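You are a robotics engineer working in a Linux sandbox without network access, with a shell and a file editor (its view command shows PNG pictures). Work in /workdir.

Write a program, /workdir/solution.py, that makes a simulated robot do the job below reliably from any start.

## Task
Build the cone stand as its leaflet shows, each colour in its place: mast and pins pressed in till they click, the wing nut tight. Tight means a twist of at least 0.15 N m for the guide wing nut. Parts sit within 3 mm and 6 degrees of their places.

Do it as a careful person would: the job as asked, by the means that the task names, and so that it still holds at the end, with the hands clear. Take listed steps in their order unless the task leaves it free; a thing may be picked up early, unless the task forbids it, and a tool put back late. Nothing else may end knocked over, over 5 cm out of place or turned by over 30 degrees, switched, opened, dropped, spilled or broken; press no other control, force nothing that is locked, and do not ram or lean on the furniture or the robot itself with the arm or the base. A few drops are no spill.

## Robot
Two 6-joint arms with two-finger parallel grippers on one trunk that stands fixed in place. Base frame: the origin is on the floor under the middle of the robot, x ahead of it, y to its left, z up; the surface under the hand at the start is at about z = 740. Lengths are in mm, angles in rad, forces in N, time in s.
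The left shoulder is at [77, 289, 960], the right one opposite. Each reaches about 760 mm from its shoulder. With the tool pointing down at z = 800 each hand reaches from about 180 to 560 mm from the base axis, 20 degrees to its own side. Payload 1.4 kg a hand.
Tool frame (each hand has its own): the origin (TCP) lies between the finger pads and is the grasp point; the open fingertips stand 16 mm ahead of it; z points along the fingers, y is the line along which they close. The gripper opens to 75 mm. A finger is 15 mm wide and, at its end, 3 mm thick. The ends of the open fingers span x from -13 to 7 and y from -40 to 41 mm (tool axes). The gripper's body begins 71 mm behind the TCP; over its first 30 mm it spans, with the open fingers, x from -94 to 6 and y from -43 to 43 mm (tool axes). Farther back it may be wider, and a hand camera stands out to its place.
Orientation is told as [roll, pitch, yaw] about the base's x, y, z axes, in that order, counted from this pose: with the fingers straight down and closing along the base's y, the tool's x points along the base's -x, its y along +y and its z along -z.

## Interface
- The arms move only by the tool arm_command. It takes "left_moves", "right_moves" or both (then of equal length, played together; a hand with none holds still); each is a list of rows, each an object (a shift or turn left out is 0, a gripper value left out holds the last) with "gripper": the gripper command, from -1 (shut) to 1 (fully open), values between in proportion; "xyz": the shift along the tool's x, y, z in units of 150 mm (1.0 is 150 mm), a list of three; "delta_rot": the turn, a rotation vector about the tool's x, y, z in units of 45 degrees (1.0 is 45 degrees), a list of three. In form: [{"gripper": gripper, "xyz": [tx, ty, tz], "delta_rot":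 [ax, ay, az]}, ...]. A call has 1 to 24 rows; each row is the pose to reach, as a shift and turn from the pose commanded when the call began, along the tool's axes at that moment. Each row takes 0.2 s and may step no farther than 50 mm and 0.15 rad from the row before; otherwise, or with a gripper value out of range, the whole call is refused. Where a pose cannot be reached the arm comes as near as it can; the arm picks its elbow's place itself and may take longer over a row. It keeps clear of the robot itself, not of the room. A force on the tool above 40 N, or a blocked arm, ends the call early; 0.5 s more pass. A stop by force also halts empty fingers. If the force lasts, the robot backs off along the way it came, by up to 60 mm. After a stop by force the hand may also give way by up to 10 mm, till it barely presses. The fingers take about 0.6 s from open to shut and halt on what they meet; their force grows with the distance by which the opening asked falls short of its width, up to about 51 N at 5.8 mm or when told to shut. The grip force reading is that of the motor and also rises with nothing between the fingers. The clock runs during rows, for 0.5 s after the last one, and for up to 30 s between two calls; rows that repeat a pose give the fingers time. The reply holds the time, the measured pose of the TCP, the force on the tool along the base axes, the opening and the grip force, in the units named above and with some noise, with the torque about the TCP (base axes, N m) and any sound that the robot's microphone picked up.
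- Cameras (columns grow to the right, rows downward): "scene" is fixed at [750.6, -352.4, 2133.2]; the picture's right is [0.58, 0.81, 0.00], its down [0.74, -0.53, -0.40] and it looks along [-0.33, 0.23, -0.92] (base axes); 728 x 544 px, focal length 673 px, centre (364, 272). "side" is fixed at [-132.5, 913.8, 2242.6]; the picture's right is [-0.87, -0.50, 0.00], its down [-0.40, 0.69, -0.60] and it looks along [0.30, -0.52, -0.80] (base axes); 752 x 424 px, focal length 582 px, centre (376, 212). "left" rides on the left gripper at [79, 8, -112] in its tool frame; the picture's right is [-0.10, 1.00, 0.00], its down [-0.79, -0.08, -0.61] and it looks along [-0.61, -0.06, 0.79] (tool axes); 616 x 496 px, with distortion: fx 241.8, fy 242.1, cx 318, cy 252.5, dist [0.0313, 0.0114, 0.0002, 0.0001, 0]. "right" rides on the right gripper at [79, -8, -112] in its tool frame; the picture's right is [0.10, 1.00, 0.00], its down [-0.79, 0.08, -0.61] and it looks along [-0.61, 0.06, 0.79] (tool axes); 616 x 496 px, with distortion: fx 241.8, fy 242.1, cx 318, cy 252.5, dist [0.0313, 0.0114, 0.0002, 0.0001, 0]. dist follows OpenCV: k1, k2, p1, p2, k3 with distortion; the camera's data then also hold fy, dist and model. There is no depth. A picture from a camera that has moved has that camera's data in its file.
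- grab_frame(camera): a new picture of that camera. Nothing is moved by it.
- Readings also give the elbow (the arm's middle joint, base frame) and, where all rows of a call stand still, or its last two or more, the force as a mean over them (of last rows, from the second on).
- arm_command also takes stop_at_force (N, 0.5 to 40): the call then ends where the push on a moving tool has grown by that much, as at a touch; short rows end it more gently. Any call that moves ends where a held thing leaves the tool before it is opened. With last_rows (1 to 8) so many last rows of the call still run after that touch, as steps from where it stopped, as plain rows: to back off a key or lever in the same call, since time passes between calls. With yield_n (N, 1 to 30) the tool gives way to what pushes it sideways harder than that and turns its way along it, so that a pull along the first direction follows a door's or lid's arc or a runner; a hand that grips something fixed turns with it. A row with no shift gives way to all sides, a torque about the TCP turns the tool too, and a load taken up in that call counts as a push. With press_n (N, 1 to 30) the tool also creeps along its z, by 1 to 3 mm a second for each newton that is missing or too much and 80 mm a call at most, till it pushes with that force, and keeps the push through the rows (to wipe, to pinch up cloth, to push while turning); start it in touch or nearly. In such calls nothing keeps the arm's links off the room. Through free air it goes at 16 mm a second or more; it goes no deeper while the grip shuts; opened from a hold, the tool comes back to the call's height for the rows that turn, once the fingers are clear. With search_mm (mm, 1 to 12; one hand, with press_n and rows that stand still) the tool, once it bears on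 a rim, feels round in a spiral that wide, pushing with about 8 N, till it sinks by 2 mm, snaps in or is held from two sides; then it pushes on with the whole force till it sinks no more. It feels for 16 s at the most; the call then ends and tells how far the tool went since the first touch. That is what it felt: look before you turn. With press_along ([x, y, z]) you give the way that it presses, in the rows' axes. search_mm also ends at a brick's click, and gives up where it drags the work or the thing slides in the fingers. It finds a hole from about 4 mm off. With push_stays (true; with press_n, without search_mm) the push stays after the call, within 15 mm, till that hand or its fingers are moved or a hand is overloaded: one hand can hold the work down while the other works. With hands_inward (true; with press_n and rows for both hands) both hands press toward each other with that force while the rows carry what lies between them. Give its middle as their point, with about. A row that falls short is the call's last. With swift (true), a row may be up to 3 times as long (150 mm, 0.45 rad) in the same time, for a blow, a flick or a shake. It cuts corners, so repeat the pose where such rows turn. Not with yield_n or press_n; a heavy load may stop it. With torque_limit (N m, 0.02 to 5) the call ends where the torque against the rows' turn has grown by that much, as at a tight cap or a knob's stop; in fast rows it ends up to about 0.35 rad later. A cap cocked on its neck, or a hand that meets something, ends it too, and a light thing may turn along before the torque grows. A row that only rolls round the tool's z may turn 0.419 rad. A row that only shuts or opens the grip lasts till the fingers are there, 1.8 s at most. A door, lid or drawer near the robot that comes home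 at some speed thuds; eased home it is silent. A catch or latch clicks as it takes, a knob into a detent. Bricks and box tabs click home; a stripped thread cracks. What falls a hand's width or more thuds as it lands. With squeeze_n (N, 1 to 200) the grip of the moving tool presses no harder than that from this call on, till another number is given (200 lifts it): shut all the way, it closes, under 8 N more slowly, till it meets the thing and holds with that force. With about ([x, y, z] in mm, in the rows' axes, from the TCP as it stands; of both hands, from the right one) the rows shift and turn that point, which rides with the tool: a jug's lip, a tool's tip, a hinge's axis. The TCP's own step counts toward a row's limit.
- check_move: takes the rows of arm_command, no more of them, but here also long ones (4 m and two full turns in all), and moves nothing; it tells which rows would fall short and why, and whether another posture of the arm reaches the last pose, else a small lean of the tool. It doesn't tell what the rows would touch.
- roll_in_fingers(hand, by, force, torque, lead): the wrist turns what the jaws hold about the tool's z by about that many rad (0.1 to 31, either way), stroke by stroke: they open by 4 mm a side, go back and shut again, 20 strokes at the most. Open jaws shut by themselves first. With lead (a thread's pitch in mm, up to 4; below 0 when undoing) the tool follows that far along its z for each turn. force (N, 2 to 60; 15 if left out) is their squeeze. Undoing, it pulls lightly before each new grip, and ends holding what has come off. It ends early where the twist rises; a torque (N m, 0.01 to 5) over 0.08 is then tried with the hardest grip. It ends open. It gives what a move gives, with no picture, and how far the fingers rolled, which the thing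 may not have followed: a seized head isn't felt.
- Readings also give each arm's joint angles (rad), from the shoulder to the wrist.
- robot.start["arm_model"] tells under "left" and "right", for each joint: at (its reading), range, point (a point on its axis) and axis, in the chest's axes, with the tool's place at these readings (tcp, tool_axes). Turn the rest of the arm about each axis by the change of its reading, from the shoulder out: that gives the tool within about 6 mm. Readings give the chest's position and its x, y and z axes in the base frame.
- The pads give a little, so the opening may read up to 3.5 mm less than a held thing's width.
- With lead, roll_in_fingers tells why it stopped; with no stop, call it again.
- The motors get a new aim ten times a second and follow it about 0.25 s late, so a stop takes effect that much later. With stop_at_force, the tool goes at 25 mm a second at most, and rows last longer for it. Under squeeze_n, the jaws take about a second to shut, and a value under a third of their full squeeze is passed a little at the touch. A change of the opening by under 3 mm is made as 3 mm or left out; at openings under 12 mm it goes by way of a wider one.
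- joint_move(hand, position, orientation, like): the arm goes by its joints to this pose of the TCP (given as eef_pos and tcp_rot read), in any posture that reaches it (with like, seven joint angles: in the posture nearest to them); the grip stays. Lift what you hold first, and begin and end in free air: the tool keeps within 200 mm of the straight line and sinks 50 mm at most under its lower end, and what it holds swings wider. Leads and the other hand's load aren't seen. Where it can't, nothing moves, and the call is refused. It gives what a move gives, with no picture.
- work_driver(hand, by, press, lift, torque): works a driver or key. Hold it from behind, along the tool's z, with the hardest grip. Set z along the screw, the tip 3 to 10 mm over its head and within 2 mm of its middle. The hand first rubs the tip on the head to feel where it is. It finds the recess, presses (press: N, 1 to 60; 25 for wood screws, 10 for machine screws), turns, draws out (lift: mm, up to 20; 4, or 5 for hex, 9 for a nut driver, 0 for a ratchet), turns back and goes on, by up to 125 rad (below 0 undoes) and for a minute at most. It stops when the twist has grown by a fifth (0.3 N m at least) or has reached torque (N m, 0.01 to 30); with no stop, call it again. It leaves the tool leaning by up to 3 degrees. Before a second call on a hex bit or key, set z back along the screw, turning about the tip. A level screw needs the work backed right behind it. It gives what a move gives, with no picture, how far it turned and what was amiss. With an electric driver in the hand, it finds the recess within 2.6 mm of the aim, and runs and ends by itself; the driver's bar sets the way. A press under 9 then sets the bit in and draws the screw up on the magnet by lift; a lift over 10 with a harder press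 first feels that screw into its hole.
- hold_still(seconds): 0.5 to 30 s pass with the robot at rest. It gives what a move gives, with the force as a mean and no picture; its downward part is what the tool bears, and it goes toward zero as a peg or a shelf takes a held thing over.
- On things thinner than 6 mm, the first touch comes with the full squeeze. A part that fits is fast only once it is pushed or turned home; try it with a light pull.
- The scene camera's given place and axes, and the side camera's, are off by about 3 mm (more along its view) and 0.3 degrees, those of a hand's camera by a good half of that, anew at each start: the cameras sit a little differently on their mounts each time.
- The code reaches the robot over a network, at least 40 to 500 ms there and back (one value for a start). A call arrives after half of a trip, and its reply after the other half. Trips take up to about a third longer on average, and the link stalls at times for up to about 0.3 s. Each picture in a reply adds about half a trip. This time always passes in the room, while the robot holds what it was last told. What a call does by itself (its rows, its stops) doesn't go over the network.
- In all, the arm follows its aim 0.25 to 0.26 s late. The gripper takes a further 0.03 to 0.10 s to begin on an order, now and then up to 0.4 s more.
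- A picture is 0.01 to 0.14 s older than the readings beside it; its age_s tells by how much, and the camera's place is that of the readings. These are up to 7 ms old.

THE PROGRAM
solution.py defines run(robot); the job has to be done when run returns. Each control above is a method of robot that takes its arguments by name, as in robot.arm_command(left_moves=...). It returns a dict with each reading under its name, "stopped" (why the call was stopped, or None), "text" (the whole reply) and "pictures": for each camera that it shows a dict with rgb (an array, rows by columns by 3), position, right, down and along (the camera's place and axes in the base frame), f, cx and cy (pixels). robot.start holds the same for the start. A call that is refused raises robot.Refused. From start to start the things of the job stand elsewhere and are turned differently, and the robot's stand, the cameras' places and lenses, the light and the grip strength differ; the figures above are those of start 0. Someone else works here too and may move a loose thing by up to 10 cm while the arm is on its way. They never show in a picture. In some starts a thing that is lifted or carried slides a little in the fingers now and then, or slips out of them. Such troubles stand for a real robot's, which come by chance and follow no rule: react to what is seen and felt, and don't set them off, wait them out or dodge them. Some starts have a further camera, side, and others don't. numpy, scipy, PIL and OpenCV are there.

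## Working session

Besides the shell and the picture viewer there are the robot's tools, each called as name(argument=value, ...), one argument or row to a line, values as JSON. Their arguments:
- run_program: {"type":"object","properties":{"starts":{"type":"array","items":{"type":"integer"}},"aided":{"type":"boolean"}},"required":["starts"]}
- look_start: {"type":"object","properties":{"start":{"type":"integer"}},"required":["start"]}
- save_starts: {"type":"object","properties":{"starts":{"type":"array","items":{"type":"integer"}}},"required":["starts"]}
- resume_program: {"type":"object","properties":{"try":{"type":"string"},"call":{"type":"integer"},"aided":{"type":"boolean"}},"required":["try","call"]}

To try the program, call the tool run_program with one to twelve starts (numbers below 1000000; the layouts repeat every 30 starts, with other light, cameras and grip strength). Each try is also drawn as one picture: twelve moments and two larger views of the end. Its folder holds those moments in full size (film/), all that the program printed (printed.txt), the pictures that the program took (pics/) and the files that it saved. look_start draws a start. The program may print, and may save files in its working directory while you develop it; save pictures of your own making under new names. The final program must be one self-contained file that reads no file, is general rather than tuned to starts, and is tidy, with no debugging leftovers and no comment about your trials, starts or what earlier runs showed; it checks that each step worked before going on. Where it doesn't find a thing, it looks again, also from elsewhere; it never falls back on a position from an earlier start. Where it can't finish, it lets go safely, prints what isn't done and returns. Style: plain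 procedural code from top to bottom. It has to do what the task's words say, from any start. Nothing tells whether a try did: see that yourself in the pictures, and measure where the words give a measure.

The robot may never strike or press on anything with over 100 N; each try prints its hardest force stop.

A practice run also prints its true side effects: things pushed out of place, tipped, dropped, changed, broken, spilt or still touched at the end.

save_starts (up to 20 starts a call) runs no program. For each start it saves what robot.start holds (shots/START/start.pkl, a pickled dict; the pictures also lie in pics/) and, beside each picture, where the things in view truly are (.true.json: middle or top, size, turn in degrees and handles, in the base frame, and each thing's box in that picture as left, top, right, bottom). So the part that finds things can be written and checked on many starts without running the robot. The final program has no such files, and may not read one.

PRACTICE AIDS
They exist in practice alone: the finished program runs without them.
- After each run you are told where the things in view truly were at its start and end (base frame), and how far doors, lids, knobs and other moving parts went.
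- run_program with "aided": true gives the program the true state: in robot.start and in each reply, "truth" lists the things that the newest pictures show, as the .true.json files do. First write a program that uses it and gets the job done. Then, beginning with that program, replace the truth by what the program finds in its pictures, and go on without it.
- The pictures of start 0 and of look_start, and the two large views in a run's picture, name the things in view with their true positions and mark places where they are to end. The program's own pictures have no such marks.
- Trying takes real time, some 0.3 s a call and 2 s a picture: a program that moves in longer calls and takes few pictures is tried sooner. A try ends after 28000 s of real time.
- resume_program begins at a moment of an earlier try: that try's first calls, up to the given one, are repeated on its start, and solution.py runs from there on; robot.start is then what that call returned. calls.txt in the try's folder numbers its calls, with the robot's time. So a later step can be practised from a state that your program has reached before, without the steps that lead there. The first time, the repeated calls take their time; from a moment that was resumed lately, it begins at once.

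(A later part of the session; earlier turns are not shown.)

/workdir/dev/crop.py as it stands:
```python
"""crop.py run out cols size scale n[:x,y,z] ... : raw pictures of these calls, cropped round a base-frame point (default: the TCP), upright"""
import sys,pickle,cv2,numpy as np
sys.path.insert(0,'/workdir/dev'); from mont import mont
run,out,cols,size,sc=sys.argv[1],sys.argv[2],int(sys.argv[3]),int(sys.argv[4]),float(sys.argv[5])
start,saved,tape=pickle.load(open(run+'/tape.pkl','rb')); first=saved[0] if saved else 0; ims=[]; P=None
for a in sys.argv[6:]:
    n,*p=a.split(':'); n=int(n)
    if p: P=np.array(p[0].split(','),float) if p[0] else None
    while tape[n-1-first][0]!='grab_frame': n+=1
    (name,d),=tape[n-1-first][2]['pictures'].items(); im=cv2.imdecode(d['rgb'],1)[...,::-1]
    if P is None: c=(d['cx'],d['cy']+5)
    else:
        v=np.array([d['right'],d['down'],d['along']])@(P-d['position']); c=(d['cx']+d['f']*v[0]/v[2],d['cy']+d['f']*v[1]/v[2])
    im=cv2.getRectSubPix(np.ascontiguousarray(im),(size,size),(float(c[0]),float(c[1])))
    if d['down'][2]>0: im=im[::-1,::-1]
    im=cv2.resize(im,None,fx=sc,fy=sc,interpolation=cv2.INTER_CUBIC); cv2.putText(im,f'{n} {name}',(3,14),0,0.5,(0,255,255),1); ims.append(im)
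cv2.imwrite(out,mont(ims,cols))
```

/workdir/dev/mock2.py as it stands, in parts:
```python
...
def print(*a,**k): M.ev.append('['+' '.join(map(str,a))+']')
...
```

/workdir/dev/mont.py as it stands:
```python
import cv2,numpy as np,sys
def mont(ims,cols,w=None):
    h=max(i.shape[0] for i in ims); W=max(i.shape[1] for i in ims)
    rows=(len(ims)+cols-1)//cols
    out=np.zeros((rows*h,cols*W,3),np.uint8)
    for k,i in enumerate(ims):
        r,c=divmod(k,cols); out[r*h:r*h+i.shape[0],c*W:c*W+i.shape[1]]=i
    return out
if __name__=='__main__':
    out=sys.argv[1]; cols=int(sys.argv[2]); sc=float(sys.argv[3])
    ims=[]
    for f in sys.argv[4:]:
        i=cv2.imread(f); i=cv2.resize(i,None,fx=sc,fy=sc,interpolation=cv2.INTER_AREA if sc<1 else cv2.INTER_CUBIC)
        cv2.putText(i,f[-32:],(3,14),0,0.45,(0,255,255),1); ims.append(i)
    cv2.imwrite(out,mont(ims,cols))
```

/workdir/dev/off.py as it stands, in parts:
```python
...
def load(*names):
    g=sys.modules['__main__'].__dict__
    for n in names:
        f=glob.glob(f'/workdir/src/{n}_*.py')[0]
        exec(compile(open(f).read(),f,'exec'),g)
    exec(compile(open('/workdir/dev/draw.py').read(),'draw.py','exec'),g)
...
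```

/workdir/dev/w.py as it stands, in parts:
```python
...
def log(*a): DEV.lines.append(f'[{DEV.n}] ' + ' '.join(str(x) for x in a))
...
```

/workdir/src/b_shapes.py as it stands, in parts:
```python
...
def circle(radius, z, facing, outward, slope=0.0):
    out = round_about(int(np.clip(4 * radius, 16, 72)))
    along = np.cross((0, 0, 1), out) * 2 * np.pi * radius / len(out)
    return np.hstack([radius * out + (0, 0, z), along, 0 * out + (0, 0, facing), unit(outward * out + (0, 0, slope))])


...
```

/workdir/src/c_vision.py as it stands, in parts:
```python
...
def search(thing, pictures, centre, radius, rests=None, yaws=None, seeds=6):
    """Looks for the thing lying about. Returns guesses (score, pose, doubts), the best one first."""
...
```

View /tmp/m.png

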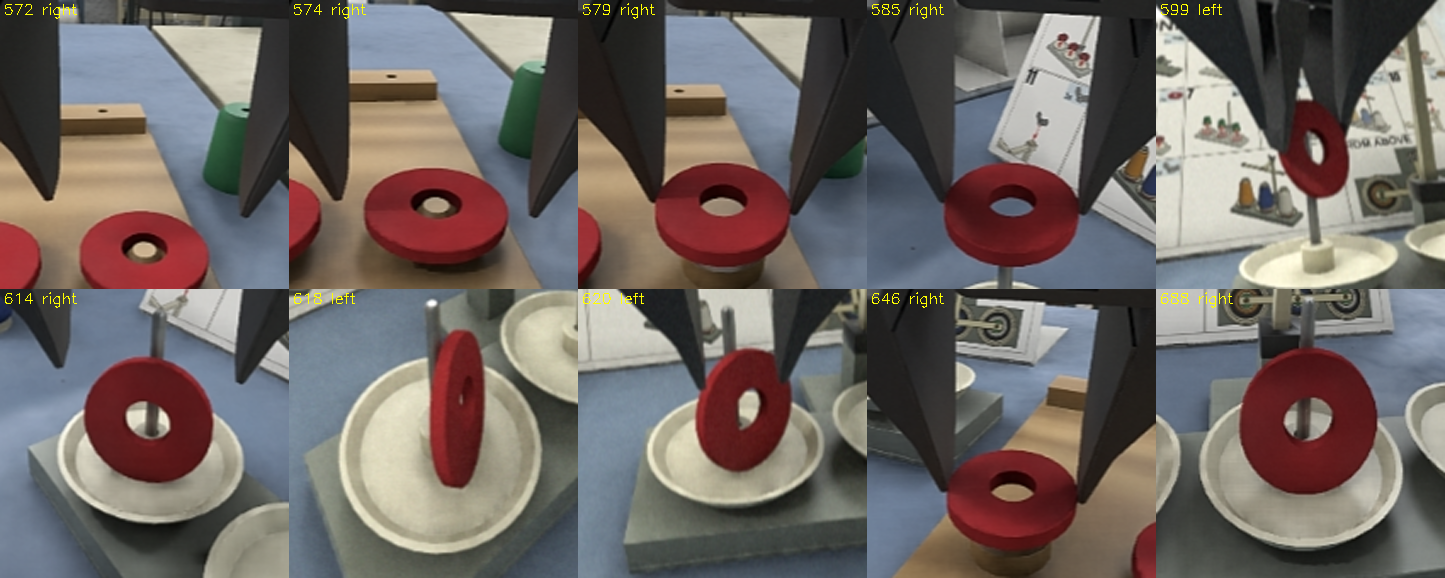

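```bash
cd /workdir && awk '/\[271\]/,/\[421\]/' runs/032_start39/log.txt | grep -E "PLAN|in hand|rel |sink|TROUBLE|snap" | cut -c1-120 | awk 'NR<26 || NR>44' | head -50; for s in 37 32 36; do sed -n '/STEP pin/,/STEP dish/p' runs/032_start$s/log.txt | grep -E "PLAN|sink|TROUBLE|CONFIRM" | awk '{ if ($2=="sink") {gsub(/[\[\]]/," "); printf "%s ", $5} else printf "\n%s ", substr($0,1,22)}' | cut -c1-250; done
```

```text
[271] PLAN pin right 10 0.5 [ 529.7 -354.6  806.8] [-179.9   20.  -179.8]
[281] in hand [-2.1 -0.  -1.8] [ 0.  0. -0.] [0.52 0.26 0.39 0.39 0.53 0.93]
[283] in hand [-2.3 -0.  -1.8] [ 0.   0.3 -0. ] [0.51 0.21 0.39 0.31 0.53 0.95]
[283] rel [ 1.7 -0.3 31. ] [-0.4  0.1  0.3] [0.5  0.24 0.39 0.31 0.52 0.95]
[285] in hand [-2.4 -0.  -1.8] [ 0.1  0.5 -0. ] [0.5  0.19 0.39 0.28 0.53 0.96]
[285] rel [-0.2 -0.3 20. ] [-0.1  0.1  0.2] [0.5  0.22 0.39 0.28 0.52 0.97]
[287]    sink [-0.1  -0.18 10.07] [-0.1 -0.1 -0.2]
[289]    sink [-0.73 -0.12  8.55] [ 0.  -0.  -0.3]
[290] rel [-0.4  0.2  9.9] [ 0.1 -0.  -0.4] [0.69 0.37 0.52 0.28 0.53 0.97]
[292]    sink [-0.4  -0.08  9.3 ] [ 0.  -0.1 -0.2]
[299]    sink [-0.39  0.29  9.21] [-0.2 -0.2 -0.2]
[306]    sink [-0.15  0.12 10.73] [ 0.2  0.  -0. ]
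[309]    sink [-0.11  0.71 10.  ] [ 0.2 -0.1  0.1]
[316]    sink [ 2.05  1.86 11.51] [ 0.1 -0.2  0. ]
[323]    sink [ 2.48 -1.63 11.94] [-0.2 -0.4  0.1]
[330]    sink [0.14 0.59 9.99] [0.1 0.4 0.2]
[332]    sink [0.14 0.64 8.69] [-0.   0.3 -0.1]
[333] rel [ 0.4  0.7 10.3] [ 0.1  0.4 -0.1] [0.8  0.54 0.62 0.29 0.53 0.97]
[339]    sink [-0.29  2.28 10.77] [ 0.  -0.3 -0. ]
[346]    sink [-0.62 -1.22 11.61] [ 0.2 -0.1  0. ]
[352]    sink [-2.54 -0.14 11.63] [ 0.1 -0.   0. ]
[358]    sink [ 4.29  1.45 12.27] [-0.  -0.5  0.1]
[360]    sink [ 3.99  1.34 11.75] [-0.1 -0.4  0. ]
[367]    sink [ 2.68 -1.31 11.96] [ 0.1 -0.2  0. ]
[374]    sink [ 0.06  1.81 11.63] [ 0.  -0.3  0.1]

[98] PLAN pin right 10 12.31 8.49 4.55 3.32 
[130] CONFIRM pin 0.85 
[131] PLAN pin right 1 11.63 11.66 11.76 11.74 10.12 8.78 10.77 11.92 11.53 11.56 11.55 11.68 11.53 11.6 11.95 11.73 11.11 9.1 8.47 7.89 7.95 8.06 
[259] TROUBLE the pin  11.99 11.79 9.46 10.2 8.83 8.09 8.97 9.47 8.97 8.67 9.87 9.41 11.22 9.02 8.3 8.36 9.1 9.25 8.74 8.67 8.75 
[394] TROUBLE the pin  11.88 11.6 9.29 8.51 9.44 8.65 7.77 
[437] CONFIRM pin 0.86 
[438] PLAN pin right 1 10.84 7.81 5.73 4.38 
[469] CONFIRM pin 0.84 

[131] PLAN pin right 1 11.48 8.83 8.63 8.51 8.15 8.83 9.13 9.37 7.04 7.28 
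[191] CONFIRM pin 0.83 
[192] PLAN pin right 1 11.15 8.87 8.61 8.78 9.72 9.66 8.96 11.44 11.38 9.79 11.07 11.15 11.29 9.16 7.82 7.38 
[290] CONFIRM pin 0.84 
[291] PLAN pin right 1 11.33 9.33 8.37 8.08 8.2 11.05 11.19 11.27 11.11 11.24 10.99 10.9 11.11 11.36 11.48 11.32 11.38 11.38 11.08 11.04 11.16 9.47 
[429] TROUBLE the pin  9.99 8.72 8.69 10.89 10.08 9.68 11.2 10.93 9.08 8.63 10.94 8.78 11.14 9.88 11.07 10.98 11.08 10.84 10.84 11.04 
[549] TROUBLE the pin  9.98 8.18 7.91 10.88 9.35 10.79 9. 8.43 8.43 10.99 10.92 10.9 10.72 11.02 10.81 10.87 10.82 10.77 10.93 10.73 10.58 10.65 10.86 
[667] TROUBLE the pin  11.85 8.59 8.49 8.47 7.83 10.52 8.07 7.75 
[713] CONFIRM pin 0.85 

[103] PLAN pin left 18 10.5 8.42 7.43 
[132] CONFIRM pin 0.86 
[133] PLAN pin right 1 10.72 9.11 9.19 7.56 
[169] CONFIRM pin 0.88 
[170] PLAN pin right 1 12.34 11.9 11.44 11.59 11.77 11.84 11.66 10.78 11.9 11.61 11.41 11.4 11.67 11.49 11.45 11.14 11.95 11.53 11.57 11.69 11.51 
[298] TROUBLE the pin  10.7 8.47 7.63 
[320] CONFIRM pin 0.83 
```

```bash
cd /workdir && for r in 032_start37 032_start32; do grep -B7 -A2 "snap" runs/$r/log.txt | grep -v "off\|fit" | sed -E 's/M \[[^]]*\]//; s/ t [0-9.]+//; s/w [0-9.]+ [0-9.]+//' | cut -c1-90 | sed -n '11,31p'; done; python3 - <<'EOF'
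import pickle
s,sv,t=pickle.load(open('/workdir/runs/032_start39/tape.pkl','rb'))
print(t[1305][2]['text'][-420:]); print(t[1305][2]['stopped'])
EOF
```

```text
--
[121]     r 3  [458.8, 49.4, 816.3] F [0.1, 0.6, 1.5]  
[122]     r 3  [457.9, 49.6, 814.7] F [3.9, 2.7, 1.7]  
[122]    sink [0.35 0.26 4.55] [ 0.1 -0.2  0. ]
[123]     r 4  [457.8, 50.4, 813.6] F [0.6, -0.3, 3.6]  
[124]     r 3  [457.4, 50.5, 812.4] F [1.5, 2.1, 0.9]  
[124]    sink [1.06 1.3  3.32] [ 0.1 -0.3 -0.1]
[125]     r 6  [456.7, 49.7, 809.0] F [3.7, 3.5, 8.7]  
[126]     r 5  [455.5, 48.5, 803.1] F [-1.5, -0.8, 13.1]   heard: snap
[127]     r 9  [457.5, 50.2, 806.0] F [2.6, 2.7, -1.1]  
[128]     r 1  [457.5, 50.1, 806.0] F [2.3, 3.0, 1.2]  
--
[428]     r 3  [454.5, -48.2, 817.1] F [0.2, 0.2, 1.8]  
[428]    sink [-0.92 -0.54  8.65] [ 0.2  0.  -0.1]
[429]     r 3  [454.2, -47.0, 816.2] F [-0.2, -1.2, 4.5]  
[430]     r 3  [454.2, -48.0, 816.0] F [0.4, 0.9, 4.3]  
[430]    sink [-0.63 -0.05  7.77] [ 0.1 -0.1  0.1]
[431]     r 6  [453.4, -49.3, 812.6] F [1.0, 0.4, 6.4]  
[432]     r 6  [452.0, -51.1, 809.3] F [-0.5, 1.4, 13.7]  
[433]     r 5  [450.1, -51.7, 803.2] F [1.1, 1.6, 16.8]   heard: snap
[434]     r 12  [455.0, -48.4, 808.3] F [-2.2, 0.4, 1.1]  
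--
[182]     r 3  [494.9, 51.5, 811.1] F [-1.2, -0.6, 2.3]  
[182]    sink [-1.17  0.39  7.04] [-0.2  0.2  0.1]
[183]     r 4  [495.7, 51.3, 811.0] F [0.1, 0.7, 4.9]  
[184]     r 4  [495.3, 51.6, 811.0] F [-1.7, -1.4, 1.6]  
[184]    sink [-0.67  0.34  7.28] [-0.2  0.1  0. ]
[185]     r 7  [493.7, 51.0, 807.6] F [1.4, 1.3, 7.1]  
[186]     r 6  [492.0, 49.3, 804.4] F [1.2, 0.5, 14.5]  
[187]     r 6  [491.7, 48.2, 799.2] F [-1.8, -1.3, 18.9]   heard: snap
[188]     r 15  [495.7, 51.5, 803.1] F [-0.7, -0.6, -0.1]  
[189]     r 1  [494.1, 50.2, 801.4] F [-0.7, -0.8, -0.8]  
--
[281]     r 2  [498.9, -39.8, 811.1] F [-4.9, -3.8, 1.2]  
[282]     r 2  [498.8, -39.8, 811.0] F [-0.2, -1.6, 2.5]  
[283]     r 3  [499.0, -39.7, 810.0] F [-2.2, -3.0, 4.6]  
[284]     r 4  [498.8, -40.3, 809.5] F [0.1, -0.1, 2.7]  
[284]    sink [-0.09  0.58  7.38] [-0.1  0.6 -0.1]
[285]     r 6  [497.8, -41.3, 806.0] F [-1.3, -0.8, 6.7]  
[286]     r 6  [496.4, -42.1, 799.5] F [-1.5, -0.9, 13.4]   heard: snap
[287]     r 11  [499.2, -39.9, 801.8] F [-1.6, -0.3, 1.5]  
[288]     r 1  [499.2, -39.9, 801.8] F [-0.7, -1.1, -0.9]  
ger_force: 27.3
right_joint angles: [0.799, 0.513, 0.0, 1.335, 0.363, 2.272, 0.506]
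right_elbow: [163.9, -192.9, 1190.0]
right hand out of reach, approached as far as the arm can: row 1 (row 1: the arm would meet the other arm; short by 2.0 mm and 0.052 rad)
right joints allow a turn about the tool's z of: [1.571, 0.0]
chest position: [-0.1, -0.1, 959.9]
chest axes: [[1.0, 0.0, 0.0], [0.0, 1.0, 0.0], [0.0, 0.0, 1.0]]
None
```

```bash
cd /workdir && python3 - <<'EOF'
import re,numpy as np,cv2
im=np.full((620,1240,3),255,np.uint8); k=0
for s in (36,37,33,32,39):
    on=False; pts=[]
    for l in open(f'runs/032_start{s}/log.txt'):
        if 'STEP' in l: on='pin' in l; pts=[]
        if not on: continue
        m=re.search(r'sink \[([^]]*)\]',l)
        if m: pts.append(np.array(m.group(1).split(),float))
        if 'PLAN' in l: name=' '.join(l.split()[3:5])
        if ('CONFIRM' in l or 'TROUBLE' in l) and pts:
            c=np.array([k%8*155+77,k//8*155+77]); k+=1
            cv2.rectangle(im,c-75,c+75,(0,0,0)); cv2.circle(im,c,15,(200,200,200)); cv2.circle(im,c,45,(200,200,200))
            cv2.putText(im,f'{s} {name}',c-(72,62),0,0.4,(0,0,0))
            for i,p in enumerate(pts):
                cv2.circle(im,(c+np.array([-p[1],-p[0]])*15).astype(int),4,(0,160,0) if p[2]<9.7 else (0,0,255) if p[2]>10.7 else (0,200,255),-1)
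                if i==0: cv2.circle(im,(c+np.array([-p[1],-p[0]])*15).astype(int),7,(0,0,0))
            pts=[]
cv2.imwrite('/tmp/m.png',im[:465])
EOF
```

```text
(no output)
```

View /tmp/m.png

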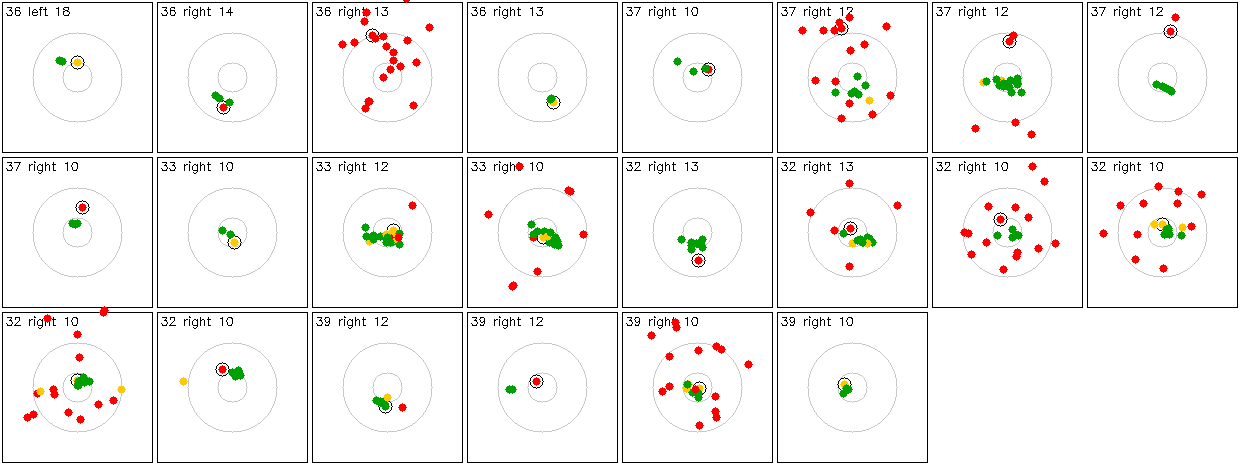

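```bash
cd /workdir && r=runs/032_start52; python3 dev/mont.py /tmp/m.png 3 0.5 $r/o0021_right.jpg $r/o0024_left.jpg $r/o0027_left.jpg $r/o0030_left.jpg $r/o0034_right.jpg $r/o0004_scene.jpg; sed -n '/^\[18\]/,/^\[27\]/p' $r/log.txt | cut -c1-150
```

```text
[18]   fit right 
[18] CHECKPOINT survey cpu 25 wall 118
[18] STEP mast
[19]   fit scene 
[20]     r 12  t 76.3 [394.2, -195.6, 806.1] F [-6.2, -3.6, 0.5] M [0.06, 0.0, 0.05] w 75.0 0.2
[21]   fit right mast:0.53/137
[22]     r 14  t 80.7 [317.0, -394.8, 1153.0] F [1.1, 0.1, 2.0] M [0.05, 0.0, 0.02] w 75.0 0.0
[23]     l 19  t 85.4 [405.6, 24.3, 811.9] F [-3.4, 2.9, 1.2] M [-0.02, 0.02, -0.06] w 75.0 0.0
[24]   fit left mast:0.47/73
[24] ENDS 0.2 [(np.float64(0.24), np.int64(-61)), (np.float64(0.34), np.int64(-46))]
[24] PLAN mast left 42 1.5 [345.  -85.2 764.3] [179.9  -0.1  86.1]
[25]     l 11  t 89.6 [366.9, -34.0, 811.0] F [-7.0, 8.2, -0.3] M [-0.03, -0.04, 0.06] w 28.1 0.0
[26]     l 10  t 92.4 [342.7, -94.5, 807.6] F [-5.0, 7.8, 0.0] M [-0.02, -0.01, 0.05] w 28.1 0.1
[27]   fit left mast:0.88/108
```

View /tmp/m.png

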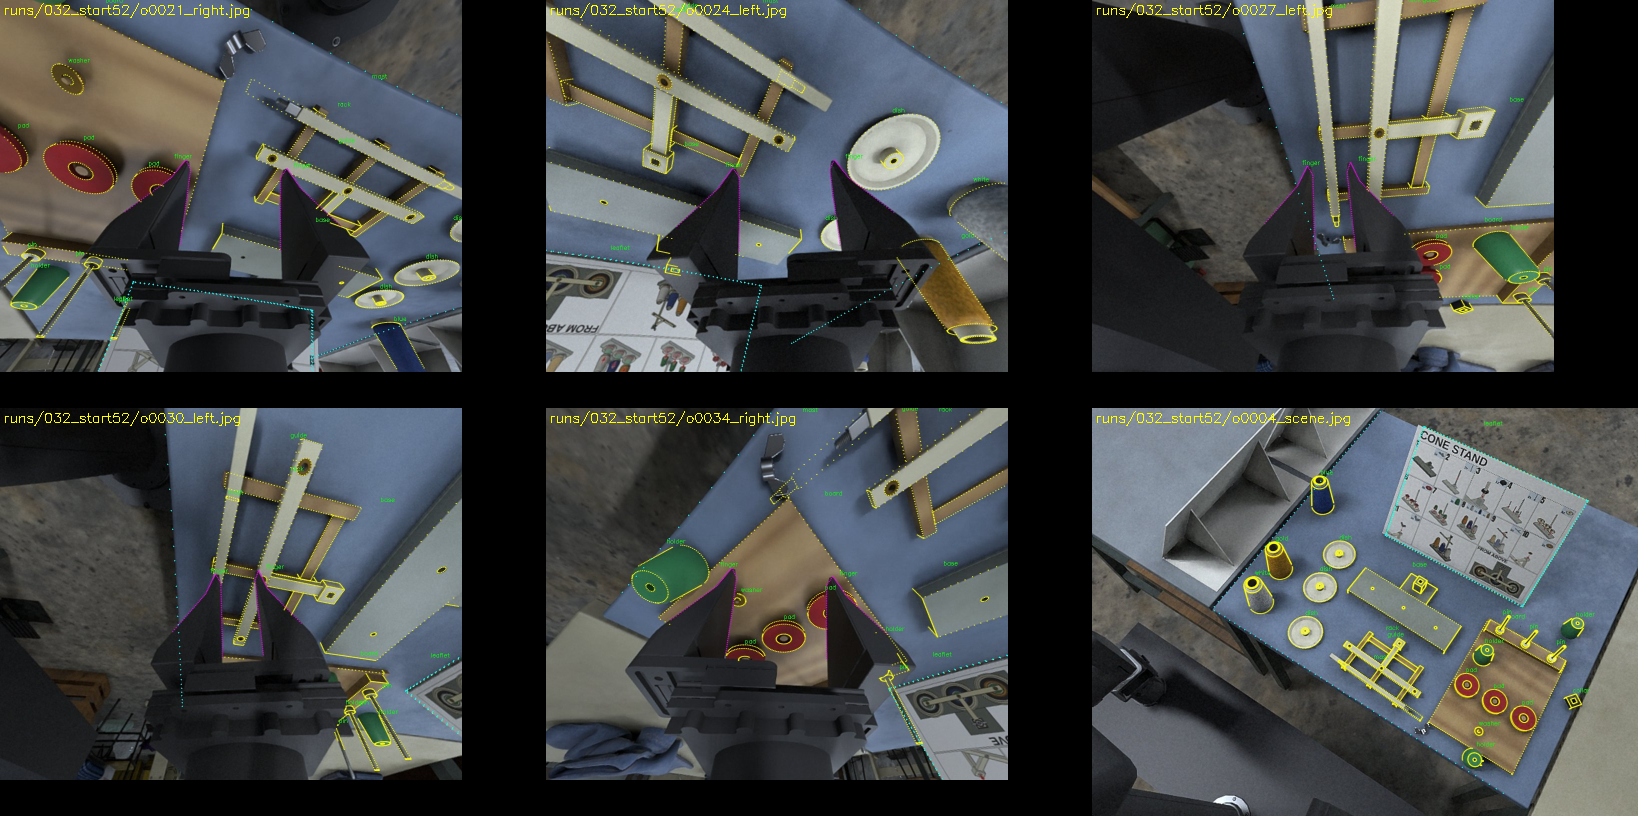

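```bash
cd /workdir && python3 dev/crop.py runs/032_start39 /tmp/m.png 3 110 3.6 1291:534,22,988 1296 1308 1309 1313 1314
```

```text
(no output)
```

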